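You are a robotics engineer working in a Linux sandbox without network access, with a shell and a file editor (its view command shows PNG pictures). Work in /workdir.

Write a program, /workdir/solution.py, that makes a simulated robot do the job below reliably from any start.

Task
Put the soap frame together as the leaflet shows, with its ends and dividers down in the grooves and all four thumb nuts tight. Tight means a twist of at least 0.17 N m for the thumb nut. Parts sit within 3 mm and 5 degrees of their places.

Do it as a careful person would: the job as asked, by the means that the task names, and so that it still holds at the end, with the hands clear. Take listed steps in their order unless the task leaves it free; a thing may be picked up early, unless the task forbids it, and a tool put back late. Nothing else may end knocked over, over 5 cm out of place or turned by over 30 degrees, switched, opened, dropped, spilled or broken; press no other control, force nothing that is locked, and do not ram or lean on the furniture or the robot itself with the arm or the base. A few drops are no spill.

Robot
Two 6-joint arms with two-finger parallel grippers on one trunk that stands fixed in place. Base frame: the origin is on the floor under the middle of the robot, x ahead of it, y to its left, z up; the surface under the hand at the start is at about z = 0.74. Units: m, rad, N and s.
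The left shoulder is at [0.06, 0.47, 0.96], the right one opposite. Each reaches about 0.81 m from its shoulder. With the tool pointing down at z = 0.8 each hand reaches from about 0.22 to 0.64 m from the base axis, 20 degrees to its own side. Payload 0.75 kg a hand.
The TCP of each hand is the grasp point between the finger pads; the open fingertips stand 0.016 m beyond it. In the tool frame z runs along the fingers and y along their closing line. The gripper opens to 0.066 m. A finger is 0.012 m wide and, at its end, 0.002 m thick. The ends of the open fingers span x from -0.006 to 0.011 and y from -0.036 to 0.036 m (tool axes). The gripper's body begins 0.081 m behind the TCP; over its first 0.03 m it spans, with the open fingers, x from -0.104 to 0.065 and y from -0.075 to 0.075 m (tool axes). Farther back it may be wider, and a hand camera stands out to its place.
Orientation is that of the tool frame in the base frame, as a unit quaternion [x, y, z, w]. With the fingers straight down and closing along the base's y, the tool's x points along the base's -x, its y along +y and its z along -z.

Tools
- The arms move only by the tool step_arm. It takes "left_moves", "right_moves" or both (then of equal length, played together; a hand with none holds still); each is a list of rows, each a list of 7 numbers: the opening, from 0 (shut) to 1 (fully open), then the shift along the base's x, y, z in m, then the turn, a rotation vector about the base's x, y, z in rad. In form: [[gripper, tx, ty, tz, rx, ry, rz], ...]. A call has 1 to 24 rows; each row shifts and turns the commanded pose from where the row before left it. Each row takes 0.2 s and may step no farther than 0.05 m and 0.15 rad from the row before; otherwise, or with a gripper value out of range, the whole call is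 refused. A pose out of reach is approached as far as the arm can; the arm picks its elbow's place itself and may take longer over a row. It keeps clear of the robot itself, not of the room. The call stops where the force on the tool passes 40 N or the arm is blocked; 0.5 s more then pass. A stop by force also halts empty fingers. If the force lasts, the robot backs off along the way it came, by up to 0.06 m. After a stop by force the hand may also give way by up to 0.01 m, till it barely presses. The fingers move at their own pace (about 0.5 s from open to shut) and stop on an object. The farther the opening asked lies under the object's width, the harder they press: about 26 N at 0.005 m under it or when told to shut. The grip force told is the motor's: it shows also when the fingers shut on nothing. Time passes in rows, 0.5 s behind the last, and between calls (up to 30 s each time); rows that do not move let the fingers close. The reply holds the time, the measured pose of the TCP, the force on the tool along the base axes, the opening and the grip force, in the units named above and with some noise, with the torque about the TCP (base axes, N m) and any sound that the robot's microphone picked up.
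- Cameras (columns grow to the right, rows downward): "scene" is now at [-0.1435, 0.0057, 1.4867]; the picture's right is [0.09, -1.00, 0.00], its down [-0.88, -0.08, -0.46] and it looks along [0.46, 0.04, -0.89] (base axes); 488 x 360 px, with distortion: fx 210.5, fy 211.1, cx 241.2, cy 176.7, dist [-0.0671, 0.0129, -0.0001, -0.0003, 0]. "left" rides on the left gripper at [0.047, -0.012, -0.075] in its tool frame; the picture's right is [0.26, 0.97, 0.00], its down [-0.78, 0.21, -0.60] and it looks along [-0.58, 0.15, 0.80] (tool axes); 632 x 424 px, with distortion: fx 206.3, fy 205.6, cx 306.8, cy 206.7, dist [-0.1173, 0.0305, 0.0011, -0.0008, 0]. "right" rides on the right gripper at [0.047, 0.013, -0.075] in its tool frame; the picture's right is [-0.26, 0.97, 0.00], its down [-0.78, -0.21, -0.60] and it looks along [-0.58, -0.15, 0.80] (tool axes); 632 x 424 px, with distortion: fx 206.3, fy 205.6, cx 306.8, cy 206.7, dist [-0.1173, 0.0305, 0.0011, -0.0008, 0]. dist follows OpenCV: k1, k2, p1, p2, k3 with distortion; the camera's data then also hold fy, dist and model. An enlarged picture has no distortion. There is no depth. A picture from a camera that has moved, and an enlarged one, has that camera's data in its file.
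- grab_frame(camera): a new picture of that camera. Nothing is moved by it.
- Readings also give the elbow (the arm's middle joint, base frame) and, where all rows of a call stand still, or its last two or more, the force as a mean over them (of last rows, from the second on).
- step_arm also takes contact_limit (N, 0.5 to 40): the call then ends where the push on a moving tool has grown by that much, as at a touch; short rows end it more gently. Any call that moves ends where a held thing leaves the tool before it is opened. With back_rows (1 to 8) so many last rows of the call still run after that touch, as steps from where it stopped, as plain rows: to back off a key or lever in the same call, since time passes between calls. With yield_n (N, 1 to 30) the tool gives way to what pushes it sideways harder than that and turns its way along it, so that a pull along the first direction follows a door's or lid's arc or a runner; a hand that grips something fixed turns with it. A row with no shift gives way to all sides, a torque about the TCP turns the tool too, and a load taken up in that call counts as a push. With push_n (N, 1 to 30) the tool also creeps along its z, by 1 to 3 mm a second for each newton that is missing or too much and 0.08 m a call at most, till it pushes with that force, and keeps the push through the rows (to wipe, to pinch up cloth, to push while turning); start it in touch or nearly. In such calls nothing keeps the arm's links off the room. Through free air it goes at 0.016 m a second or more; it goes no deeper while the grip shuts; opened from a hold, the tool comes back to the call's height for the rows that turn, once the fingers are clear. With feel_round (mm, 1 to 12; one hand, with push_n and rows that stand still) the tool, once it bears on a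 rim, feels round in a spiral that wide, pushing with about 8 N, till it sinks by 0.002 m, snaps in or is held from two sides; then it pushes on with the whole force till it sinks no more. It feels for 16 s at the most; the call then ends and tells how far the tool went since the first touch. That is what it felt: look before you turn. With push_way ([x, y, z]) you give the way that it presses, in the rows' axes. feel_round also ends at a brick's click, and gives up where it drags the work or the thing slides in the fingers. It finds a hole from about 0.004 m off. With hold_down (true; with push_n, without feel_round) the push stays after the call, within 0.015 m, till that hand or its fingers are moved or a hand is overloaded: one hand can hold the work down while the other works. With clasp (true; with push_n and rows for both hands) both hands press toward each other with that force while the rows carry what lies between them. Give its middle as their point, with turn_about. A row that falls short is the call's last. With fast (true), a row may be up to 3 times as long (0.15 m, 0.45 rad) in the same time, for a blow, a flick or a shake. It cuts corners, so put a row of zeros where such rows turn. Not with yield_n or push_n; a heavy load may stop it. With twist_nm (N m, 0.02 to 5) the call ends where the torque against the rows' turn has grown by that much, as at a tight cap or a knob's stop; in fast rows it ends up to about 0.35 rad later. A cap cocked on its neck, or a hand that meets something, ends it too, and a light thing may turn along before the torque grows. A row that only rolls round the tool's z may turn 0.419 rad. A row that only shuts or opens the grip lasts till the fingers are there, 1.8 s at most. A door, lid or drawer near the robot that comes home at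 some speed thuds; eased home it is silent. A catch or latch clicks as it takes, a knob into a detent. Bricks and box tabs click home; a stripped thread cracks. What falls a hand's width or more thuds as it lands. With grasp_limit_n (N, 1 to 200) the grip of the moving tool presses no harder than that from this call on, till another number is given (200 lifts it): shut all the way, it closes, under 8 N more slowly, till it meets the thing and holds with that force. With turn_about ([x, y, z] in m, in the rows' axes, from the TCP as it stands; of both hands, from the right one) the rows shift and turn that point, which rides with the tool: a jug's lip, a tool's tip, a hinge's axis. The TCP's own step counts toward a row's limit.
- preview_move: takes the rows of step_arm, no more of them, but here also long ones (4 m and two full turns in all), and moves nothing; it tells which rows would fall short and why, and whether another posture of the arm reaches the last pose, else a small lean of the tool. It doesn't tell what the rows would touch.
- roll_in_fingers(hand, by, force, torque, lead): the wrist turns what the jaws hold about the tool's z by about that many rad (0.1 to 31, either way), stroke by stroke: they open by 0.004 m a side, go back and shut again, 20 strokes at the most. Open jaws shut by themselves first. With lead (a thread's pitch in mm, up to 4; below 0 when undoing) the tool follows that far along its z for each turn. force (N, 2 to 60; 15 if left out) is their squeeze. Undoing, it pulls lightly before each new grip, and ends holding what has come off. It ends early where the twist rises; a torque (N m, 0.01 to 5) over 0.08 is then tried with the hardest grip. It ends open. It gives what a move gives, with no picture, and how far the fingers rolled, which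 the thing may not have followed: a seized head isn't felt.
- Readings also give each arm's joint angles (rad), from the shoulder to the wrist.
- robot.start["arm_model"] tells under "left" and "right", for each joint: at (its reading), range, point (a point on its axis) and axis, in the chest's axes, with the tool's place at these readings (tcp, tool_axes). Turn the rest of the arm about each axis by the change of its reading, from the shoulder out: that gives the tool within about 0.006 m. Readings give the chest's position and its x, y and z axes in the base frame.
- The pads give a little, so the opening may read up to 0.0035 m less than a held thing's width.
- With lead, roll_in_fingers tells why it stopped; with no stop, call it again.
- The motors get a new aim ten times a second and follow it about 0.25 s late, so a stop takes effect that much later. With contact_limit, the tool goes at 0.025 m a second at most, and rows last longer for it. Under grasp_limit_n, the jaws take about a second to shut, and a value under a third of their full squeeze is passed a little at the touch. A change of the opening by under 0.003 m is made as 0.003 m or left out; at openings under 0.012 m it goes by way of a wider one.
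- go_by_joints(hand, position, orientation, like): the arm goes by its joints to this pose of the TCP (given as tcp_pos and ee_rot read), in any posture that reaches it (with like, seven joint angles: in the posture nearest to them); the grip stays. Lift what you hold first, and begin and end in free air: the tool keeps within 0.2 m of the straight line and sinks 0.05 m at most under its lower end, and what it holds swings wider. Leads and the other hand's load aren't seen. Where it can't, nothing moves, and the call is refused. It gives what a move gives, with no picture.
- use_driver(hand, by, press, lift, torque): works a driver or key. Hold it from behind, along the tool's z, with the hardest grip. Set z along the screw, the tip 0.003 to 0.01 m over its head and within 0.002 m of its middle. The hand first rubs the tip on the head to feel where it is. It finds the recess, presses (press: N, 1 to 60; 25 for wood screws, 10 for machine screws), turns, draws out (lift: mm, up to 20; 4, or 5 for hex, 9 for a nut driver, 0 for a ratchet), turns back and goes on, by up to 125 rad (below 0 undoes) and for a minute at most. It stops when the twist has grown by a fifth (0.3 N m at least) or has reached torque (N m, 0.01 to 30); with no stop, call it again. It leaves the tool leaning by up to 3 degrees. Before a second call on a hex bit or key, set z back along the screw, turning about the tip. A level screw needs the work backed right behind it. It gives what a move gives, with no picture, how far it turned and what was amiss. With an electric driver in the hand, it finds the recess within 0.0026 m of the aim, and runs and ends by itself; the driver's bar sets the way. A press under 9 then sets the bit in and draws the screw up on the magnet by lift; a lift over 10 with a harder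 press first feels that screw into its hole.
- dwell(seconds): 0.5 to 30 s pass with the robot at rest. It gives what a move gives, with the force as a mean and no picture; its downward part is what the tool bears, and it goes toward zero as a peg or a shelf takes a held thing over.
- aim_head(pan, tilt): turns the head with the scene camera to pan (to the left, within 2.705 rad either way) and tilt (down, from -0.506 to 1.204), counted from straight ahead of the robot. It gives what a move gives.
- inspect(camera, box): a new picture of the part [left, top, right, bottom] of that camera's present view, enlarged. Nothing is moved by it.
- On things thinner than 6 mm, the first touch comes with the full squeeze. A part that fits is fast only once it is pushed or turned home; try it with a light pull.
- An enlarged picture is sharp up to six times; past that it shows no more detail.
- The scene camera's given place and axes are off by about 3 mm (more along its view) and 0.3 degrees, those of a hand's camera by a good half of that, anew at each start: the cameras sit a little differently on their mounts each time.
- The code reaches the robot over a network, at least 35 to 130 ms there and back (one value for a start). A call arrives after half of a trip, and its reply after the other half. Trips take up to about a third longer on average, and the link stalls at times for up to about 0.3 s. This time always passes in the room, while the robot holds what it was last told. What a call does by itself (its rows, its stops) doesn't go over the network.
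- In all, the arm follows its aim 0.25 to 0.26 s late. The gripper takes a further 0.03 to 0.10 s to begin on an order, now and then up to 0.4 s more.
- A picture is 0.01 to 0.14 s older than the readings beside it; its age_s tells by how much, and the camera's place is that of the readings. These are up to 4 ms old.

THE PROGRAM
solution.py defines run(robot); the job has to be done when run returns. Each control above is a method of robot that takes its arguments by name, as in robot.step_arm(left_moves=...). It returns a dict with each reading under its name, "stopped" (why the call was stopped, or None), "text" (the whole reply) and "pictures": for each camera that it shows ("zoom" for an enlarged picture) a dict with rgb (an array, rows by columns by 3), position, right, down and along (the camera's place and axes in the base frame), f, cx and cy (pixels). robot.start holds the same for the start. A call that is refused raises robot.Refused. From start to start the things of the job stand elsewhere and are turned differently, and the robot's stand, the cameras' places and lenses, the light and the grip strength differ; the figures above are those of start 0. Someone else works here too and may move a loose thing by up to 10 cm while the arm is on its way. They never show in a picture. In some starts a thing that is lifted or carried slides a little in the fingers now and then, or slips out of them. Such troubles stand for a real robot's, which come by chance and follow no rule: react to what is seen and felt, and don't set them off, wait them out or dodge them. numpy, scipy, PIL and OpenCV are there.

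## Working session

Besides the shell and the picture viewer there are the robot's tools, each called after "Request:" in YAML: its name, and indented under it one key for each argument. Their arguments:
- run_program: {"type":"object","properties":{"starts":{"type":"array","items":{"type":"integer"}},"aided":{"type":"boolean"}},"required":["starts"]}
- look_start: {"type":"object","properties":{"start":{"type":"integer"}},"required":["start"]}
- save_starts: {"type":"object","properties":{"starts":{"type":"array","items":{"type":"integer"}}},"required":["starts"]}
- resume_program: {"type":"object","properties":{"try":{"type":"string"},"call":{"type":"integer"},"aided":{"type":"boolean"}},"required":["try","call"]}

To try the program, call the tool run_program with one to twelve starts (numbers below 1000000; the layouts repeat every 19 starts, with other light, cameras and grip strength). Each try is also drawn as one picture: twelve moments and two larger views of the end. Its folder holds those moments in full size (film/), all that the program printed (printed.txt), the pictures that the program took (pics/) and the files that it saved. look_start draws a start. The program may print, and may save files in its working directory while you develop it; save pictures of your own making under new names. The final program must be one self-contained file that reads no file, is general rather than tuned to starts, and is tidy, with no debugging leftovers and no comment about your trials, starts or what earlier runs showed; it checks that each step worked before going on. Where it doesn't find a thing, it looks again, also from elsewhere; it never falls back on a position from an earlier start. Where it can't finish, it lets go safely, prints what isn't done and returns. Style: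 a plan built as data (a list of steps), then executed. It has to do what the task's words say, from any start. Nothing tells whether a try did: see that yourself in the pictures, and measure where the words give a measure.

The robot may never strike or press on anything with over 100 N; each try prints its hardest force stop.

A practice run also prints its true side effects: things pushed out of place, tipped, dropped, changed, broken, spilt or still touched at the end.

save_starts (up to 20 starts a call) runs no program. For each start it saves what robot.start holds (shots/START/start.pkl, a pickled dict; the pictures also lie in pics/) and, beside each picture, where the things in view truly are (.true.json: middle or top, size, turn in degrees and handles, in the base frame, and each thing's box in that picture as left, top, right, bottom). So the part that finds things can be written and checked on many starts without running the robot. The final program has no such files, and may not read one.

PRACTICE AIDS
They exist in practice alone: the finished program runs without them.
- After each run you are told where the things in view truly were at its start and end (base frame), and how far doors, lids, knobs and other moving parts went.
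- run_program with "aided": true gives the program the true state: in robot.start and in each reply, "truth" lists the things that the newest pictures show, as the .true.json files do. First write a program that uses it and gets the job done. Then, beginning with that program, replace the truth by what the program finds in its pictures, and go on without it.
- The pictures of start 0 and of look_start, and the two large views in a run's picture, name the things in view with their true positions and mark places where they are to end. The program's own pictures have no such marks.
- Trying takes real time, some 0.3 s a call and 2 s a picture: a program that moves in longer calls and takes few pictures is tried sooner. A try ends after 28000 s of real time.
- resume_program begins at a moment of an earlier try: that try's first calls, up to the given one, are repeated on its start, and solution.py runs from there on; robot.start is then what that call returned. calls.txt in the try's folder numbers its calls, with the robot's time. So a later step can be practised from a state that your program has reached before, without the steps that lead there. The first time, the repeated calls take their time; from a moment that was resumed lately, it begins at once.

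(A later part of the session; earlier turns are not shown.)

View /tmp/m.png

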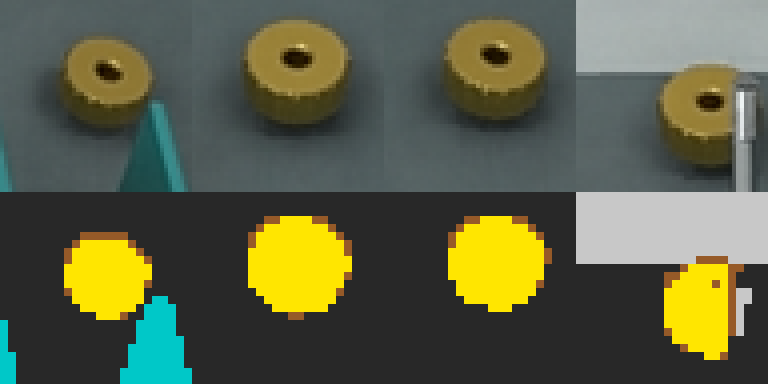

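```bash
cd /workdir && ls && wc -l src/* && cat src/e_arm.py
```

```text
__pycache__
build.sh
dev
looks
mont.py
pics
runs
shots
solution.py
src
start0
tab.py
   112 src/a_geom.py
   279 src/b_kit.py
   222 src/c_vision.py
   104 src/d_find.py
   277 src/e_arm.py
    53 src/f_link.py
   150 src/g_scene.py
   296 src/h_routes.py
   246 src/i_bench.py
   192 src/j_fitter.py
    78 src/k_nuts.py
   165 src/y_plan.py
     7 src/z_run.py
  2181 total
# ---------------------------------------------------------------- the arms

JOINTS = [0, 1, 3, 4, 5, 6]
DOWN = np.diag([-1.0, 1.0, -1.0])


def angle_about(axis, a, b):
    """The turn about the axis that takes direction a toward direction b."""
    return np.arctan2(axis @ np.cross(a, b), a @ b - (a @ axis) * (b @ axis))


class Chain:
    """Kinematics of one arm: waist, shoulder, elbow and a wrist whose three axes meet."""

    def __init__(self, start, name):
        model = start["arm_model"][name]
        chest = pose(start["chest position"], Rotation.from_matrix(np.transpose(start["chest axes"])).as_matrix())
        self.zero = np.array(model["at"])[JOINTS]
        self.limits = np.array(model["range"])[JOINTS]
        self.points = carry(chest, model["point"])[JOINTS]
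        self.axes = unit(np.array(model["axis"])[JOINTS]) @ chest[:3, :3].T
        self.tool = chest @ pose(model["tcp"], Rotation.from_matrix(np.transpose(model["tool_axes"])).as_matrix())
        self.shoulder, self.elbow, self.wrist = self.points[[1, 2, 4]]
        self.wrist_in_tool = carry(inv(self.tool), self.wrist)
        self.upper, self.fore = norm(self.elbow - self.shoulder), norm(self.wrist - self.elbow)

    def links(self, q):
        moved = [np.eye(4)]
        for axis, point, turn in zip(self.axes, self.points, q - self.zero):
            r = rot(axis * turn)
            moved.append(moved[-1] @ pose(point - r @ point, r))
        return moved[1:]

    def forward(self, q):
        return self.links(q)[-1] @ self.tool

    def spare(self, tool):
        """How much farther the wrist could get from the shoulder at this tool pose."""
        return self.upper + self.fore - norm(carry(tool, self.wrist_in_tool) - self.shoulder)

    def inverse(self, tool):
        a = self.axes
        to = carry(tool, self.wrist_in_tool) - self.shoulder
        waist = angle_about(a[0], self.wrist - self.shoulder, to)
        cosine = (to @ to - self.upper ** 2 - self.fore ** 2) / (2 * self.upper * self.fore)
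        bend = angle_about(a[2], self.elbow - self.shoulder, self.wrist - self.elbow)
        elbow = np.copysign(np.arccos(np.clip(cosine, -1, 1)), bend) - bend
        bent = self.elbow + rot(a[2] * elbow) @ (self.wrist - self.elbow) - self.shoulder
        shoulder = angle_about(a[1], bent, rot(-a[0] * waist) @ to)
        rest = (rot(a[0] * waist) @ rot(a[1] * shoulder) @ rot(a[2] * elbow)).T @ tool[:3, :3] @ self.tool[:3, :3].T
        forearm, fingers = a[3] * np.sign(a[3] @ (self.wrist - self.elbow)), self.tool[:3, 2]
        bend = angle_about(a[4], forearm, fingers)
        pitch = np.copysign(np.arccos(np.clip(forearm @ rest @ fingers, -1, 1)), bend) - bend
        twist = angle_about(a[3], rot(a[4] * pitch) @ fingers, rest @ fingers)
        rest = (rot(a[3] * twist) @ rot(a[4] * pitch)).T @ rest
        roll = angle_about(a[5], self.tool[:3, 0], rest @ self.tool[:3, 0])
        return wrap(self.zero + (waist, shoulder, elbow, twist, pitch, roll))

    def reaches(self, tool, spare=0.012):
        if not spare < self.spare(tool) < 0.45:
            return False
        q = self.inverse(tool)
        return q[4] > 0.25 and ((q > self.limits[:, 0] + 0.15) & (q < self.limits[:, 1] - 0.15)).all()

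    def effect(self, q, point):
        """Shift of a point of the tool, and its turn, for each radian of each joint."""
        links = self.links(q)
        point = carry(links[-1] @ self.tool, point)
        axes = np.array([link[:3, :3] @ axis for link, axis in zip(links, self.axes)])
        levers = [point - carry(link, on_axis) for link, on_axis in zip(links, self.points)]
        return np.c_[np.cross(axes, levers), axes].T

    def rolled(self, q):
        """How far the last joint has turned the tool about the tool's z."""
        return q[5] * np.sign(self.axes[5] @ self.tool[:3, 2])

    def bones(self, q):
        """Where shoulder, elbow and wrist are."""
        links = self.links(q)
        return self.shoulder, carry(links[1], self.elbow), carry(links[2], self.wrist)

    def trail(self, q):
        """Command less angle of each joint, as it is drawn down (row 0) or up (row 1)."""
        shoulder, elbow, wrist = self.bones(q)
        weight = carry(self.forward(q), (0, 0, -0.14))
        reach, fore = (weight - (shoulder, elbow))[:, :2] @ unit((wrist - shoulder)[:2])
        sag = np.array([0, -43 * reach, -35 * fore, 0, 4, 0])
        friction = np.array([2.0, 29 * reach, 22 * fore, 2.8, 3.5, 1.5])
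        return np.array([sag - friction, sag + friction]) / 1000


class Hand(Body):
    """One arm.  Its pose is where the tool truly is: the reading plus the error last seen.

    Weight and friction make each joint trail its command.  A joint that is to move is led by
    that much, as learned on the way; one that is to rest is commanded to the middle of its play.
    """

    def __init__(self, link, name):
        super().__init__("hand")
        self.link, self.name = link, name
        start = link.robot.start
        self.chain = Chain(start, name)
        self.side, self.error = np.sign(self.chain.shoulder[1]), np.zeros(6)
        self.limbs = [Body("limb"), Body("limb")]
        self.take_reading(start)
        self.opening = self.width
        self.rejoin()
        self.eye = Eye(link, name, Body("camera", inv(self.read) @ camera_pose(start["pictures"][name]), self))
        self.pads, self.held = Body("pads", pose(PAD), self), None
        self.rest = pose(self.chain.shoulder * (1, 1.28, 1) + (0.19, 0, 0.09), DOWN)

    def take(self, part):
        """Notes that the fingers have shut on the part, which centres it between them."""
        self.pads.local, self.held = pose(PAD), part
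        part.attach(self.pads)
        part.local = shifted(part.local, -Y * carry(part.local, part.shape.middle)[1])

    def drop(self, onto=None):
        """Notes that the part has left the fingers."""
        self.held.attach(onto)
        self.held = None

    @property
    def grasp(self):
        """The tool's pose in the axes of what it holds."""
        return inv(self.held.pose) @ self.pose

    def heading(self, tool):
        to = carry(tool, self.chain.wrist_in_tool) - self.chain.shoulder
        return rot(Z * np.arctan2(to[1], to[0]))

    def with_error(self, tool, sign):
        shift, turn = sign * self.error.reshape(2, 3) @ self.heading(tool).T
        return pose(tool[:3, 3] + shift, rot(turn) @ tool[:3, :3])

    def reading_at(self, tool):
        """What the motors would read with the tool truly at this pose."""
        guess = self.with_error(tool, -1)
        return guess @ inv(self.with_error(guess, 1)) @ tool

    def pose_at(self, q):
        return self.with_error(self.chain.forward(q), 1)

    def joints_at(self, tool):
        return self.chain.inverse(self.reading_at(tool))

    def reaches(self, tool, spare=0.012):
        return self.chain.reaches(self.with_error(tool, -1), spare)

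    def learn_error(self):
        self.error = (gap(self.read, self.pose).reshape(2, 3) @ self.heading(self.read)).ravel()

    def take_reading(self, reply):
        self.read = pose(reply[self.name + "_tcp_pos"], Rotation.from_quat(reply[self.name + "_ee_rot"]).as_matrix())
        self.q = self.chain.inverse(self.read)
        self.pose = self.with_error(self.read, 1)
        self.width, self.twist = reply[self.name + "_width"], reply[self.name + "_wrist_torque"][2]
        self.shape = gripper_shape(round(self.width / MM))
        bones = self.chain.bones(self.q)
        for limb, a, b in zip(self.limbs, bones, bones[1:]):
            across, along = self.heading(self.read)[:, 1], unit(b - a)
            limb.pose = pose(a, np.c_[np.cross(across, along), across, along])

    def rejoin(self):
        """Takes up a command that the robot has set by itself, and from which the arm has sagged."""
        self.learned = np.zeros((2, 6))
        self.aim = self.chain.forward(self.q + 0.68 * self.trail(self.q).mean(0))

    def restate(self):
        """Gives the command outright, in free air, so that it is known exactly."""
        with contextlib.suppress(Setback):
            self.link.call("go_by_joints", hand=self.name, position=self.aim[:3, 3].tolist(), like=np.insert(self.q, 2, 0).tolist(),
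                           orientation=Rotation.from_matrix(self.aim[:3, :3]).as_quat().tolist())

    def trail(self, q):
        return self.chain.trail(q) + self.learned

    def send(self, aims, turn_per_row=0.145):
        rows = []
        for aim in aims:
            step, self.aim = gap(self.aim, aim), aim
            n = int(max(norm(step[:3]) / 0.048, norm(step[3:]) / turn_per_row)) + 1
            rows += [[float(v) for v in (np.clip(self.opening / FULL_OPENING, 0, 1), *step / n)]] * n
        try:
            for first in range(0, len(rows), 24):
                self.link.call("step_arm", **{self.name + "_moves": rows[first:first + 24]})
        except Setback:
            self.rejoin()
            raise

    def follow(self, path, free=True):
        """Draws the joints along the path; `free` says that nothing will be touched."""
        anchor, way, aims = self.q, np.zeros(6), []
        far = abs(path[-1] - self.q)[:3].max() > 0.15
        if far:
            self.learned[:] = 0.5 * (self.learned + self.learned.mean(0))
        for q in path:
            going = abs(q - anchor) > 0.0004
            way, anchor = np.where(going, np.sign(q - anchor), way), np.where(going, q, anchor)
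            down, up = self.trail(q)
            aims.append(self.chain.forward(q + (up + down) / 2 + way * (up - down) / 2))
        self.send(aims)
        self.link.note("follow", self.name, path[-1], way, self.q, self.learned, free)  # DEV
        if free:
            short = np.clip(path[-1] - self.q, -0.04, 0.04) * abs(way)
            gain = np.where(abs(short) > 0.006, 0.85, 0.5)
            self.learned += gain * short * np.where([way < 0, way > 0], 1, 0.8 if far else 0.3)
            self.learned[0] = np.minimum(self.learned[0], self.learned[1] + np.ptp(self.chain.trail(self.q), axis=0))

    def line(self, q, goal, pace):
        """Joint angles along the straight line from q to the goal, `pace` metres apart."""
        here = self.chain.forward(q)
        step = gap(here, self.reading_at(goal))
        n = int(max(norm(step[:3]) / pace, norm(step[3:]) / (4 * pace))) + 1
        return [self.chain.inverse(displaced(here, step * k / n)) for k in range(1, n + 1)]

    def swing(self, q, goal):
        """Joint angles from q to the goal with all joints turning evenly, eased at both ends."""
        turn = self.joints_at(goal) - q
        poses = [self.chain.forward(q + t * turn) for t in np.linspace(0, 1, 5)]
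        steps = np.array([gap(a, b) for a, b in zip(poses, poses[1:])])
        n = int(4 * max(norm(steps[:, :3], axis=1).max() / 0.04, norm(steps[:, 3:], axis=1).max() / 0.135)) + 1
        return [q + t * turn for t in (*(np.arange(n) + 0.5) / n, 1)]

    def move(self, goal, pace=0.02, free=True):
        self.follow(self.line(self.q, goal, pace), free)

    def settle(self, goal, slack, point=(0, 0, 0), tries=8, hover=0.0):
        """Creeps on till the tool's `point` is within `slack` (base axes) of where the goal has it.
        With `hover` it stays that much higher, where the shoulder alone will lower it to the goal."""
        tip = pose(point)
        for attempt in range(tries):
            miss, effect = gap(self.pose @ tip, goal @ tip), self.chain.effect(self.q, point)
            if hover:
                lowering = np.eye(6) - np.outer(effect[:, 1] / effect[2, 1] - np.eye(6)[2], np.eye(6)[2])
                miss, effect = lowering @ miss + hover * np.eye(6)[2], lowering @ effect
            if abs(miss / slack).max() < 1 + 0.1 * attempt:
                return
            self.follow([self.q + easiest_step(effect / slack[:, None], miss / slack)])

    def sink(self, depth, point=(0, 0, 0), free=False):
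        """Lowers the tool by the shoulder alone, which leaves its aim undisturbed."""
        turn = -depth / self.chain.effect(self.q, point)[2, 1] * np.eye(6)[1]
        self.follow([self.q + turn / 2, self.q + turn], free=free)

    def roll(self, angle, per_row=0.41):
        """Turns the tool about its own z, which is the way to tighten a nut."""
        turns = np.linspace(0, angle, int(abs(angle) / per_row) + 2)[1:]
        self.send([self.aim @ level((0, 0, 0), turn) for turn in turns], per_row)

    def mean_twist(self):
        twists = [self.twist]
        for _ in range(2):
            self.link.call("dwell", seconds=0.5)
            twists.append(self.twist)
        return np.mean(twists)

    def grip(self, opening):
        self.opening = opening
        self.send([self.aim])

    def relax(self):
        """Stops pressing on whatever the tool touches."""
        self.follow([self.q], free=False)


def easiest_step(effect, miss):
    """The joint step that best removes the miss; each joint that moves adds some scatter."""
    options = []
    for chosen in itertools.product((0, 1), repeat=6):
        used = effect * chosen
        step = np.linalg.solve(used.T @ used + 100 * np.eye(6), used.T @ miss) * chosen
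        options.append((norm(effect @ step - miss) ** 2 + (0.0006 * norm(used)) ** 2 + 1e6 * (not any(chosen)), step))
    return min(options, key=lambda option: option[0])[1]
```

```bash
cd /workdir && cat src/k_nuts.py && cat src/y_plan.py && cat src/z_run.py
```

```text
# ---------------------------------------------------------------- turning nuts

TURNING_OPENING, WRIST_SWING = 0.046, 2.7
# Readings of the twist in N m, which include about 0.04 of the wrist's own friction.  A nut is
# done after one firm stroke or, if the fingers slip before that, after two tight ones.
SEATING, TIGHT, FIRM = 0.14, 0.24, 0.30
NUT_OFFSET, BEARING_DOWN = 0.001, 0.002


class Tightener(Fitter):
    """Runs nuts down their studs, stroke by stroke of the wrist."""

    def wound_back(self, hand, seat, lift=0.0):
        """The tool pose over the nut from which the wrist has its whole stroke before it."""
        height = NUT_GRIP + lift + np.clip(seat.heights(seat.part)[0] - 0.002, 0, THREAD_START)
        tool = upright_over(hand, seat.place + Z * height)
        return tool @ level((0, 0, 0), -WRIST_SWING - hand.chain.rolled(hand.joints_at(tool))) @ pose(-X * NUT_OFFSET)

    def stroke(self, hand, free_turn):
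        """Turns the nut, after `free_turn` by feel, till the twist is firm, the fingers slip or
        the wrist runs out; gives the highest twist."""
        if free_turn > 0:
            hand.roll(min(free_turn, WRIST_SWING - hand.chain.rolled(hand.q)))
        best, barren = 0, 0
        while best < FIRM and barren < 4 and (rest := WRIST_SWING - hand.chain.rolled(hand.q)) > 0.05:
            hand.roll(0.07 if best > SEATING else min(0.25, rest))
            twist = hand.mean_twist() if max(hand.twist, best) > SEATING else hand.twist
            if max(best, twist) > SEATING: print(self.link.n, "   q6 %.2f twist %.2f" % (hand.q[5], twist), self.dev_truth("nut"))  # DEV
            if best > TIGHT and twist < SEATING:
                break
            barren = barren + 1 if twist < best + 0.01 and best > SEATING else 0
            best = max(best, twist)
        return best

    def tighten(self, seat):
        nut, base = seat.part, self.scene.base
        able = [hand for hand in self.hands if can_turn_nut(hand, seat.place, self.scene.obstacles(base), 0.008)]
        if not able:
            raise Setback("no hand has room to turn this nut")
        hand = max(able, key=lambda h: h.chain.spare(upright_over(h, seat.place)))
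        self.make_way(hand)
        hand.opening = TURNING_OPENING
        self.travel(hand, self.raised(hand, self.wound_back(hand, seat, 0.035), 0))
        self.look(hand, self.close_up(hand, nut))
        hand.move(self.wound_back(hand, seat), pace=0.008)
        enough = FIRM
        for count in range(16):
            frame_view = [self.head.zoom(surroundings(base))] if count % 2 else []
            fit = self.look(hand, [hand.eye.zoom(surroundings(nut)), *frame_view], 0.5)
            if fit.share(nut) < 0.4:
                self.scene.lose(nut)
                raise Setback("the nut is no longer seen on its stud")
            if not can_turn_nut(hand, seat.place, self.scene.obstacles(base), 0.005):
                raise Setback("the frame has crept out of reach")
            height = seat.heights(nut)[0]
            n = self.link.n  # DEV
            hand.settle(self.wound_back(hand, seat), spread([0.5, 0.5, 1], [0.8, 0.8, 6]), Z * PAD[2], tries=6)
            print(self.link.n, " settled in", self.link.n - n, show(offset(self.wound_back(hand, seat), hand.pose)), "nut z %.2f sh %.2f" % (1000 * height, fit.share(nut)), self.dev_truth("nut"))  # DEV
            self.shut(hand, "nut", pose(rotation=DOWN))
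            hold = inv(hand.pose) @ nut.pose
            hand.sink(BEARING_DOWN)
            twist = self.stroke(hand, (height - 0.0012) / PITCH * 2 * np.pi)
            if (hand.pose @ hold)[2, 3] > nut.place[2] + 0.003 and height > THREAD_START - 0.002:
                seat.vacate()
                nut.pose = hand.pose @ hold
                hand.take(nut)
                raise Setback("the nut has ridden up instead of taking the thread")
            hand.relax()
            hand.grip(TURNING_OPENING)
            if twist >= enough and height < 0.0025:
                seat.tight = True
                self.rise(hand, 0.05)
                return self.look(hand, [hand.eye.zoom(surroundings(nut)), self.head.zoom(surroundings(base))])
            enough = TIGHT if twist > TIGHT else enough
            hand.roll(-WRIST_SWING - hand.chain.rolled(hand.q))
        raise Setback("the nut does not come tight")


# ---------------------------------------------------------------- the job

class Job(Tightener):
    """The steps of the plan.  Each does only what is still due, so it can be taken again."""

    def find_kit(self):
        self.survey()
        self.look_for_lost()

    def look_for_lost(self):
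        self.search_by_hand()
        if self.scene.base in self.scene.lost:
            raise Setback("the base is not to be seen")

    def bring_within_reach(self, seats=None, spare=0.022, wanted=()):
        """Unless the hands can turn the nuts at these seats, slides the frame to where they can,
        and if possible all nuts still due."""
        due = [seat for seat in self.scene.seats.values() if seat.kind == "nut" and not seat.tight]
        seats = due if seats is None else seats
        for _ in range(4):
            siting = Siting(self.hands, self.scene, wanted)
            if siting.serves(self.scene.base.pose, seats, spare):
                return
            choice = siting.next_action(due, spare + 0.015)
            if choice is NO_WAY:
                choice = siting.next_action(seats, spare + 0.005)
            if choice is NO_WAY:
                return
            self.carry_out(choice)

    def make_room(self, seat, part, turn, grasp):
        """Slides the frame out of the way of a hand that is to pick up a part."""
        self.bring_within_reach([], wanted=[open_gripper(part.kind, part.pose @ turn, grasp)])
        if not any(other.held for other in self.hands):
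            self.carry_out(Router(self.hands, self.scene, seat).fetching([part]))

    def move_aside(self, nut, reserved):
        pick = cheapest(Router(self.hands, self.scene, self.scene.seats["first nut"]).picks([nut]))
        self.carry_out(pick)
        self.put_down_all(reserved)

    def change_matters(self, router):
        """With no route to a seat: brings the frame nearer or, if no part can be gripped at all,
        doubts where they were seen."""
        parts = self.scene.loose(router.kind)
        if any(hand.held for hand in self.hands) or router.picks(parts):
            self.bring_within_reach(spare=0.04)
        else:
            for part in parts:
                self.scene.lose(part)

    def place(self, name):
        scene, seat = self.scene, self.scene.seats[name]
        if not seat.part:
            self.look_for_lost()
        for part in scene.loose(seat.kind):
            if not seat.part and seat.lines_up(part):
                hand = min(self.hands, key=lambda h: (bool(h.held), norm(seat.place - h.chain.shoulder)))
                self.confirm(hand, seat, part, (0.04, -0.04))
        for _ in range(10):
            if seat.part:
                return
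            router = Router(self.hands, scene, seat)
            choice = router.next_action()
            if choice.cost == np.inf:
                self.change_matters(router)
                break
            self.carry_out(choice)
        raise Setback(f"no {seat.kind} is found that an arm can bring to its seat")

    def screw_down(self, name):
        seat = self.scene.seats[name]
        if not seat.tight:
            self.place(name)
            self.bring_within_reach([seat], 0.012)
            self.tighten(seat)

    def undone(self):
        return [f"the {name} is not {'tight' if seat.part else 'in its seat'}" for name, seat in self.scene.seats.items()
                if not (seat.tight if seat.kind == "nut" else seat.part)]

    def free_hands(self):
        """Notes what has slipped out of the fingers, lets go of the frame and backs off."""
        for hand in self.hands:
            if hand.held and hand.width < max(span(hand.held.kind, hand.grasp) - 0.004, 0.0012):
                self.scene.lose(hand.held)
                hand.drop()
            if not hand.held and hand.opening == 0:
                hand.grip(min(hand.width + 0.022, FULL_OPENING))
        for hand in sorted(self.hands, key=lambda h: bool(h.held)):
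            if norm(self.hands[0].place - self.hands[1].place) < 0.15:
                hand.move(self.raised(hand, hand.pose @ pose(-Z * 0.06), 0))
            elif hand.place[2] < 0.93:
                self.rise(hand, 0.09)

    def put_down_all(self, reserved=()):
        for hand in self.hands:
            if hand.held:
                self.carry_out(free_place(hand, self.scene, reserved))

    def recover(self, afresh):
        """Finds out anew where everything is; `afresh` also gives up the present grasp."""
        self.free_hands()
        self.survey()
        for hand in self.hands:
            if hand.held:
                self.examine(hand)
        if afresh:
            self.put_down_all()

    def stand_clear(self):
        self.free_hands()
        self.put_down_all()
        self.park(*self.hands)


SEATS = {
    "first side": ("side", 0, -STUD_Y, 0),
    "second side": ("side", 0, STUD_Y, 180),
    "first end": ("end", GROOVES["end"][0], 0, 90),
    "second end": ("end", GROOVES["end"][1], 0, 90),
    "first divider": ("divider", GROOVES["divider"][0], 0, 90),
    "second divider": ("divider", GROOVES["divider"][1], 0, 90),
    "third divider": ("divider", GROOVES["divider"][2], 0, 90),
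    "first nut": ("nut", -STUD_X, -STUD_Y, 0),
    "second nut": ("nut", STUD_X, STUD_Y, 0),
    "third nut": ("nut", -STUD_X, STUD_Y, 0),
    "fourth nut": ("nut", STUD_X, -STUD_Y, 0),
}
PLAN = [
    (Job.find_kit,),
    (Job.place, "first side"),
    (Job.place, "second side"),
    (Job.bring_within_reach,),
    (Job.place, "first end"),
    (Job.place, "second end"),
    (Job.place, "first divider"),
    (Job.place, "second divider"),
    (Job.place, "third divider"),
    (Job.place, "first nut"),
    (Job.screw_down, "first nut"),
    (Job.place, "second nut"),
    (Job.screw_down, "second nut"),
    (Job.place, "third nut"),
    (Job.screw_down, "third nut"),
    (Job.place, "fourth nut"),
    (Job.screw_down, "fourth nut"),
    (Job.survey,),
]


def attempt(job, step, tries=10):
    action, *arguments = step
    for count in range(tries):
        try:
            if count:
                job.recover(afresh=count % 4 == 0)
            action(job, *arguments)
            return True
        except (Setback, ArithmeticError, ValueError) as setback:
            print(job.link.n, end=" ")  # DEV
            print(f"{action.__name__} {' '.join(arguments)}: {setback}")
    return False


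def run(robot):
    job = Job(robot)
    for _ in range(2):
        if not all(attempt(job, step) for step in PLAN) or not job.undone():
            break
    attempt(job, (Job.stand_clear,), tries=3)
    print("Not done: " + "; ".join(job.undone()) if job.undone() else "The soap frame is together and its nuts are tight.")
```

```bash
cd /workdir && cat src/i_bench.py src/f_link.py src/g_scene.py
```

```text
# ---------------------------------------------------------------- looking and moving about

PLAY = {"side": spread([0.6, 0.6, 0], [0, 0, 0.25]), "end": spread([0.8, 0.7, 0], [0.4, 0, 0.7]),
        "divider": spread([0.8, 0.7, 0], [0.7, 0, 0.7]), "nut": spread([0, 0, 4], 0)}
# The share of a part's edges that a good fit finds; a nut's knurl hides more of them.
CLEARLY = {"side": 0.8, "end": 0.8, "divider": 0.8, "nut": 0.62}
AMPLE = 0.025


def in_fingers(doubt):
    """The spread of a held part, which can slide and swing between the pads but hardly across them."""
    return spread([2.5 * doubt, 0.6, 2.5 * doubt], [0.8, 3 * doubt, 0.8])


def surroundings(part, margin=0.012):
    return carry(part.pose, part.shape.corners)[:, None] + margin * np.vstack([np.eye(3), -np.eye(3)])


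class Bench:
    """The robot at its table: it looks around and gets its hands from place to place."""

    def __init__(self, robot):
        self.link = Link(robot)
        self.hands = self.link.hands
        self.head = Eye(self.link, "scene", Body("camera", camera_pose(robot.start["pictures"]["scene"])))
        self.scene = Scene([body for hand in self.hands for body in (hand, *hand.limbs)])
        for hand in self.hands:
            tips = Body("fingertips", parent=hand)
            fit = Fit([hand.eye.lens], [tips], [tips], {hand.eye.camera: spread(2.2, 0.1)})
            if fit.share() < 0.7:
                fit.undo()

    def fit(self, views, loose, bodies=None, least=0.6):
        """A fit that reaches out farther if it must; None, with nothing moved, if it fails."""
        for reach in (1, 2, 4):
            fit = Fit(views, bodies or self.scene.things(), self.scene.scenery(), {b: reach * s for b, s in loose.items()})
            self.last_fit = fit  # DEV
            if fit.share() > least + 0.15 / reach and fit.matches() > 12:
                return fit
            fit.undo()
        return None

    def slips(self, hand, view, doubt):
        """Guesses at how a held part has shifted in the fingers, each with its spread: not at all,
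        swung about the pads, or so that it best explains the colours in the view."""
        part, last = hand.held, hand.pads.local
        most, pivot = (180, carry(part.local, part.shape.middle)) if part.kind == "nut" else (72, np.zeros(3))
        yield last, in_fingers(doubt)
        for swing in sorted(range(-most, most + 1, 12), key=abs):
            yield last @ pose(pivot, rot(Y * swing * DEG)) @ pose(-pivot), in_fingers(2)
        yield last, in_fingers(5)
        if part.kind != "nut":
            grid = itertools.product(np.arange(-40, 41, 4) * MM, [0], np.arange(-24, 41, 4) * MM, range(-96, 97, 6))
            poses = last @ np.array([pose(shift, rot(Y * swing * DEG)) for *shift, swing in grid])
            scores = agreement([Sighting(view, self.scene.scenery(part))], part.shape, hand.pose @ poses @ part.local)
            yield from ((poses[i], in_fingers(1.5)) for i in np.argsort(-scores)[:8])

    def lies(self, nut, amount):
        """Guesses at how a loose nut lies, each with its spread: as was thought, or in any other way."""
        last, middle = nut.pose, nut.shape.middle
        yield from ((last, amount * reach) for reach in (1, 2, 4))
        for lay in LAYS["nut"][:-1]:
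            for yaw in range(0, 360, 20 if lay % 180 else 360):
                yield pose(carry(last, middle), rot(Z * yaw * DEG) @ rot(X * lay * DEG)) @ pose(-middle), spread(4, [7, 7, 0])

    def try_guesses(self, part, frame, trials, views):
        """Fits the part by moving the frame that it rides on, from one guess after the other, and
        tells whether it is there.  A nut looks much the same any way up, so it is judged by the
        hand's sharpest view alone, and the more strictly the farther it would have turned."""
        if part.kind == "nut":
            views = [view for view in views if view.camera is not self.head.camera][-1:]
        last, best = frame.local, Verdict(0, 0, None)
        for frame.local, amount in trials:
            fit = Fit(views, [part], self.scene.scenery(), {frame: amount})
            self.last_fit = fit  # DEV
            share = fit.matches() / max(fit.count(), 6)
            if part.kind == "nut":
                share -= min(0.35 * norm(offset(last, frame.local)[3:]), 0.18)
            if share ** 3 * fit.matches() > 1.3 * best.merit:
                best = Verdict(share ** 3 * fit.matches(), share, frame.local)
            if best.share > CLEARLY[part.kind]:
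                break
        seen = best.share > CLEARLY[part.kind] - 0.2
        frame.local = best.pose if seen else last
        return seen

    def locate(self, frame, amount, views):
        """Fits a frame, with all that rides on it, which may be off by that amount."""
        riders = [b for b in self.scene.things() if b.rides_on(frame)]
        if frame.kind == "nut":
            seen = self.try_guesses(frame, frame, self.lies(frame, amount), views)
        else:
            seen = self.fit(views, {frame: amount}, riders, least=0.5)
        if not seen:
            draw(self.last_fit, f"bad{self.link.n}.jpg")  # DEV
            if frame in self.scene.parts:
                self.scene.lose(frame)
            raise Setback(f"the {riders[0].kind} is not seen where it was thought to be")

    def look(self, hand, views=(), doubt=1.0, loose=None):
        """Finds where the hand, what it holds, the frame and the `loose` things truly are."""
        scene, views, loose = self.scene, [hand.eye.wide(), *views], dict(loose or {})
        holds = {holder: holder.pads.local for holder in self.hands if holder.held}
        from_head = [view for view in views if view.camera is self.head.camera]
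        self.fit(from_head, {scene.base: loose.get(scene.base, sliding(scene.base.pose, 1.5, 0.4))}, scene.with_riders(scene.base))
        self.fit(views[:1], {hand: doubt * spread(3, 1.2)}, scene.things(*self.hands), least=0.45)
        if scene.base not in loose:
            self.fit(views, {scene.base: sliding(scene.base.pose, 1, 0.4)}, scene.with_riders(scene.base))
        for frame, amount in loose.items():
            self.locate(frame, amount, views)
        if hand.held and not self.try_guesses(hand.held, hand.pads, self.slips(hand, views[-1], doubt), views):
            draw(self.last_fit, f"bad{self.link.n}.jpg")  # DEV
            raise Setback(f"the {hand.held.kind} is not seen in the {hand.name} fingers")
        settled = {scene.base: sliding(scene.base.pose, 0.5, 0.2), hand: spread(1.5, 0.5)}
        settled.update({part: PLAY[part.kind] for part in scene.things() if part.home is not None})
        settled.update({holder.pads: in_fingers(1) / 2 for holder in holds})
        settled.update({frame: amount / 2 for frame, amount in loose.items()})
        fit = Fit(views, scene.things(), scene.scenery(), settled, wide=False)
        self.dev_look(hand, fit, loose)  # DEV
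        for group in (scene.with_riders(body) for body in scene.things() if body.parent is None):
            if fit.count(*group) > 30 and fit.share(*group) < 0.3:
                raise Setback(f"the {group[0].kind} is no longer seen where it was")
        if fit.share() < 0.55:
            raise Setback(f"the {hand.name} camera shows other things than expected")
        hand.learn_error()
        for holder, before in holds.items():
            if (abs(offset(before, holder.pads.local)) > spread(9, 10)).any():
                raise Setback(f"the {holder.held.kind} has slipped in the {holder.name} fingers")
        return fit

    def close_up(self, hand, part, margin=0.012):
        """Enlarged views of a part from the hand and, with this margin, from the head."""
        return [hand.eye.zoom(surroundings(part)), self.head.zoom(surroundings(part, margin))]

    def raised(self, hand, tool, height, inward=0.0):
        """The tool pose lifted to this height at least, and drawn in as far as the arm needs."""
        toward = unit((hand.chain.shoulder - tool[:3, 3]) * (1, 1, 0))
        for pull in np.arange(inward, 0.2, 0.01):
            lifted = shifted(tool, Z * max(height - tool[2, 3], 0) + toward * pull)
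            if hand.reaches(lifted):
                return lifted
        return shifted(tool, Z * max(height - tool[2, 3], 0))

    def travel(self, hand, goal):
        """Swings the hand to the goal, by way of higher and nearer poses if things are in the way."""
        obstacles, ways = self.scene.scenery(hand, *hand.limbs), []

        def room_at(tool):
            room = clearance(hand.shape, tool, obstacles)
            return clearance(hand.held.shape, tool @ inv(hand.grasp), obstacles, room) if hand.held else room

        def leeway(tool):
            """The room at a pose on the way; near a cramped end, as much as there is there will do."""
            room = room_at(tool)
            due = min(least + 0.25 * max(norm(tool[:3, 3] - end[:3, 3]) - 0.04, 0) for end, least in ends)
            return AMPLE if room >= min(due, AMPLE) else room

        ends = [(end, room_at(end) - 0.3 * abs(room_at(end))) for end in (hand.pose, hand.pose_at(hand.joints_at(goal)))]
        for height, inward in ((0, 0), (0.95, 0), (1.02, 0), (0.97, 0.1), (1.08, 0.1)):
            stops = [self.raised(hand, at, height, inward) for at in (hand.pose, goal) if at[2, 3] < height or inward]
            legs = []
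            for stop in (*stops, goal):
                legs.append(hand.swing(legs[-1][-1] if legs else hand.q, stop))
            ways.append((min(leeway(hand.pose_at(q)) for leg in legs for q in leg), legs))
            if ways[-1][0] >= AMPLE:
                break
        room, legs = max(ways, key=lambda way: way[0])
        if room < 0.004:
            raise Setback(f"the {hand.name} hand has no free way")
        for leg in legs:
            hand.follow(leg)

    def park(self, *hands):
        for hand in hands:
            if norm(hand.place - hand.rest[:3, 3]) > 0.05:
                self.travel(hand, hand.rest)

    def make_way(self, hand):
        self.park(*(other for other in self.hands if other is not hand))

    def rise(self, hand, height):
        """Goes straight up, slowly at first."""
        hand.move(shifted(hand.pose, Z * 0.028), pace=0.008, free=False)
        hand.move(self.raised(hand, hand.pose, hand.place[2] + height - 0.028))

    def let_go(self, hand, onto=None):
        opening = opening_for(hand.held.kind, hand.grasp)
        hand.relax()
        hand.drop(onto)
        hand.grip(opening)

    def table_views(self):
        """Enlarged views from the head that cover what the arms can reach."""
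        tile = np.array(list(itertools.product((-0.14, 0.14), (-0.2, 0.2), [BOARD_Z])))
        return [self.head.zoom(tile + (x, y, 0)) for x in (0.3, 0.58) for y in (0.52, 0.13, -0.26)]

    def survey(self):
        """Gets the arms out of sight and finds everything on the table."""
        scene = self.scene
        self.park(*self.hands)
        for hand in self.hands:
            hand.restate()
        views = self.table_views()
        first = scene.board in scene.lost
        if first:
            scene.find_furniture(views)
        if scene.leaflet in scene.lost:
            behind = itertools.product((-0.36, 0.36), (0.2, 0.38), (0, 0.25))
            scene.find_leaflet([self.head.zoom(carry(scene.board.pose, list(behind)))])
        scene.update(views)
        if first:
            loose = {b: sliding(b.pose, 4, 1) for b in scene.things() if b.parent is None}
            Fit(views, scene.things(), scene.scenery(), {**loose, self.head.camera: spread(3, 0.3)}, wide=False)
            self.find_hands()
        self.dev_survey(views)  # DEV

    def hover(self, hand, point):
        """Brings the hand upright to the point, or as near as it reaches."""
        self.make_way(hand)
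        self.travel(hand, self.raised(hand, upright_over(hand, point), 0))

    def examine(self, hand):
        """Shows the head camera the face of what the hand holds."""
        self.hover(hand, (0.34, 0.1 * hand.side, 0.98))
        with contextlib.suppress(Setback):
            self.look(hand, self.close_up(hand, hand.held, 0.045), 2)

    def search_by_hand(self):
        """Looks for what is lost from over the table, where less is hidden than from the head."""
        for hand, (x, y) in itertools.product(self.hands, ((0.46, 0.15), (0.27, 0.2), (0.42, 0.45))):
            if self.scene.lost - {self.scene.leaflet}:
                self.hover(hand, (x, y * hand.side, 0.96))
                with contextlib.suppress(Setback):
                    self.look(hand, (), 2)
                self.scene.search([hand.eye.wide()])

    def find_hands(self):
        """Takes a first measure of each arm's error from the picture that it took at the start."""
        for hand in self.hands:
            hand.take_reading(self.link.robot.start)
            if self.fit([hand.eye.lens], {hand: spread(6, 3)}, least=0.45):
                hand.learn_error()
            print(hand.name, "error", show(hand.error), round(self.last_fit.share(), 2))  # DEV
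        self.link.call("dwell", seconds=0.5)


class Setback(Exception):
    """A step did not go as it should."""


class Link:
    """The robot's calls, with both hands kept up to date from the replies."""

    def __init__(self, robot):
        self.robot = robot
        self.log = []  # DEV
        self.n = 0  # DEV
        self.hands = [Hand(self, name) for name in ("left", "right")]

    def note(self, *what):  # DEV
        self.log.append((self.n, *[np.copy(w) if isinstance(w, np.ndarray) else w for w in what]))  # DEV

    def call(self, name, **arguments):
        try:
            reply = getattr(self.robot, name)(**arguments)
        except self.robot.Refused as refusal:
            raise Setback(f"{name} was refused: {refusal}") from None
        self.n += 1  # DEV
        self.last = reply  # DEV
        self.note("call", name, arguments, {k: v for k, v in reply.items() if k != "pictures"})  # DEV
        if "left_tcp_pos" in reply:
            self.reading = {k: v for k, v in reply.items() if k != "pictures"}  # DEV
            for hand in self.hands:
                hand.take_reading(reply)
        if reply.get("stopped"):
            raise Setback(f"an arm was stopped: {reply['stopped']}")
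        return reply


class Eye:
    """One of the cameras."""

    def __init__(self, link, name, camera):
        self.link, self.name, self.camera = link, name, camera
        self.lens = View(link.robot.start["pictures"][name], camera)

    def wide(self):
        return View(self.link.call("grab_frame", camera=self.name)["pictures"][self.name], self.camera)

    def zoom(self, points, most=6.5):
        """An enlarged view that holds the points."""
        size = self.lens.size
        pixels = np.clip(self.lens.project(np.reshape(points, (-1, 3))), 0, size)
        half = size / 2 * np.clip(1.1 * (np.ptp(pixels, axis=0) / size).max(), 1 / most, 0.6)
        middle = np.clip((pixels.min(0) + pixels.max(0)) / 2, half, size - half)
        box = [int(round(v)) for v in (*(middle - half), *(middle + half))]
        return View(self.link.call("inspect", camera=self.name, box=box)["pictures"]["zoom"], self.camera)


# ---------------------------------------------------------------- what is where

Verdict = collections.namedtuple("Verdict", "merit share pose")
GROUND = ("table", "board")


class Scene:
    """The things on the table, as far as they have been found."""

    def __init__(self, robot_bodies):
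        self.robot, self.fixed = robot_bodies, [Body("table"), Body("trunk"), *robot_bodies]
        self.board, self.leaflet, self.base = Body("board"), Body("leaflet"), Body("base")
        self.parts = [Body(kind, level((x, y, 0), np.pi / 2), self.board) for kind, x, y in RACK]
        self.parts += [Body(kind) for kind in 2 * ["side"] + 4 * ["nut"]]
        self.kit = [self.board, Body("rack", parent=self.board), self.base, *self.parts]
        self.seats = {name: Seat(*place, self.base) for name, place in SEATS.items()}
        self.lost = {b for b in (self.leaflet, *self.kit) if b.parent is None}

    def things(self, *but):
        """What has been found of the kit, without `but` and what rides on it."""
        return [b for b in self.kit if not any(map(b.rides_on, (*self.lost, *but)))]

    def scenery(self, *but):
        return self.things(*but) + [b for b in (self.leaflet, *self.fixed) if b not in (*self.lost, *but)]

    def obstacles(self, *but):
        """What stands up from the table and the board, apart from the arms."""
        return [b for b in self.scenery(*self.robot, *but) if b.kind not in GROUND]

    def loose(self, kind):
        return [b for b in self.things(self.base, *self.robot) if b.kind == kind]

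    def board_points(self, pitch):
        grid = itertools.product(np.arange(-0.39, 0.4, pitch), np.arange(-0.145, 0.15, pitch), [0])
        return carry(self.board.pose, list(grid))

    def with_riders(self, body):
        return [body] + [b for b in self.kit if b.parent is body and b not in self.lost]

    def near_board(self, points):
        if self.board in self.lost:
            return norm(points[:, :2], axis=1) < 0.8
        return (abs(carry(inv(self.board.pose), points)) < BOARD / 2 + 0.2).all(1)

    def judge(self, body, at, loose, sightings):
        """Fits the body from this pose on, and tells how well the pictures then bear it out."""
        body.pose, group = at, self.with_riders(body)
        views = [s.view for s in sightings if s.view.shows(s.view.project(carry(at, body.shape.bulk))).any()]
        fit = Fit(views, group, self.scenery(body) + group, {body: loose})
        if 0.4 < fit.share() < 0.9:
            fit = Fit(views, group, self.scenery(body) + group, {body: loose})
        colour = max(agreement(sightings, b.shape, b.pose)[0] for b in group if b.kind in (body.kind, "side"))
        middle = carry(body.pose, [body.shape.bulk.mean(0)])
        vacant = all(b.shape.distance(carry(inv(b.pose), middle), MM) > 0 for b in self.things(body))
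        share = fit.share() * (fit.matches() > 12 and colour > 0 and vacant)
        return Verdict(abs(colour) ** 0.5 * share ** 3, share, body.pose)

    def find(self, body, sightings, hints=(), least=0.6):
        """Searches the pictures for a lost thing: at the poses hinted at, and then everywhere,
        in one way of resting after the other."""
        eye, ground = sightings[0].view.camera.place, [b for b in self.things() if b.kind in ("board", "base")]
        doubt = 3 + 30 * body.shape.radius, 1 + 0.3 / body.shape.radius
        verdicts = [self.judge(body, at, sliding(at, *doubt), sightings) for at in hints]
        best = max([Verdict(0.05, 0, None), *verdicts], key=lambda verdict: verdict.merit)
        for lay in 2 * LAYS[body.kind]:
            if best.share > 0.85 and body.kind != "nut":
                break
            for guess in guesses(sightings, body.shape, lay, self.near_board):
                for at in (guess, guess @ HALF_TURN)[:1 + (body.kind in ("side", "board"))]:
                    if lay is not None:
                        at = grounded(body.shape, at, eye, ground)
                    verdict = self.judge(body, at, spread(*doubt) if lay is None else sliding(at, *doubt), sightings)
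                    if lay is None and verdict.merit > best.merit:
                        verdict = verdict._replace(pose=grounded(body.shape, verdict.pose, eye, self.things(), askew=True))
                    if verdict.merit > best.merit * (1 if lay == 0 else 1.2):
                        best = verdict
        self.dev = best  # DEV
        if best.share > least:
            body.pose = best.pose
            self.mark_found(body, sightings)

    def mark_found(self, body, sightings):
        self.lost.discard(body)
        for sighting in sightings:
            sighting.add(self.with_riders(body))

    def find_leaflet(self, views):
        """It stands somewhere behind the board and faces it."""
        best, loose = Verdict(0, 0, None), {self.leaflet: spread([16, 16, 0], [0, 0, 6])}
        for along, behind in itertools.product(np.arange(-0.24, 0.25, 0.04), (0.3, 0.34)):
            self.leaflet.pose = self.board.pose @ pose((along, behind, -BOARD[2]))
            fit = Fit(views, [self.leaflet], self.scenery() + [self.leaflet], loose)
            if fit.share() * fit.matches() > best.merit:
                best = Verdict(fit.share() * fit.matches(), fit.share(), self.leaflet.pose)
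        self.dev = best  # DEV
        if best.share > 0.4:
            self.leaflet.pose = best.pose
            self.lost.discard(self.leaflet)

    def find_furniture(self, views):
        """Finds the board, beginning from the teal dividers in its rack, and levels the camera by it."""
        sightings, hints = [Sighting(view, self.scenery()) for view in views], []
        rays, behind = map(np.vstack, zip(*(s.strays(TEAL) for s in sightings)))
        if len(rays):
            anchor = np.median(behind + rays / rays[:, 2:] * (BOARD[2] + WALL / 2), axis=0) - Z * WALL / 2
            hints = np.array([level(anchor, yaw * DEG) @ inv(pose((*RACK[3][1:], 0))) for yaw in range(0, 360, 3)])
            hints = hints[np.argsort(-agreement(sightings, self.board.shape, hints))[:6]]
        self.find(self.board, sightings, hints, least=0.72)
        if self.board in self.lost:
            raise Setback("the work board is not to be seen")
        loose = {self.board: sliding(self.board.pose, 8, 1), views[0].camera: spread(4, 0.3)}
        Fit(views, self.things(), self.scenery(), loose)

    def hints(self, body, sightings):
        """Where colour alone would miss a lost thing: a part in its seat or slot, the base under the sides."""
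        if body is not self.base:
            slots = [self.board.pose @ level((x, y, 0), np.pi / 2) for kind, x, y in RACK if kind == body.kind]
            return slots + [seat.landing for seat in self.seats.values() if seat.kind == body.kind and not seat.part]
        sides = [b for b in self.with_riders(body) if b.kind == "side"]
        poses = np.array([nudged(body.pose, slide) for slide in slides(0.12, 0.01, 40, 5)])
        scores = sum(agreement(sightings, side.shape, poses @ side.local) for side in sides)
        return poses[np.argsort(-scores)[:6]] if sides else []

    def search(self, views):
        """Searches the views for all that is lost."""
        missing = [b for b in (self.base, *self.parts) if b in self.lost]
        sightings = [Sighting(view, self.scenery()) for view in views if missing]
        for body in missing:
            self.find(body, sightings, self.hints(body, sightings))

    def lose(self, body):
        for seat in self.seats.values():
            if seat.part is body:
                seat.vacate()
        body.attach(None)
        self.lost.add(body)

    def update(self, views):
        """Confirms each thing where it was last seen, and searches for the others."""
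        for body in (self.base, *self.parts):
            if body in self.things(*self.robot):
                seated = body.home is not None
                amount = PLAY[body.kind] if seated else sliding(body.pose, 3, 1.5)
                fit = Fit(views, self.with_riders(body), self.scenery(), {body: amount})
                if fit.share() < (0.45 if seated else 0.65) and fit.count() > 8:
                    fit.undo()
                    self.lose(body)
        self.search(views)
```

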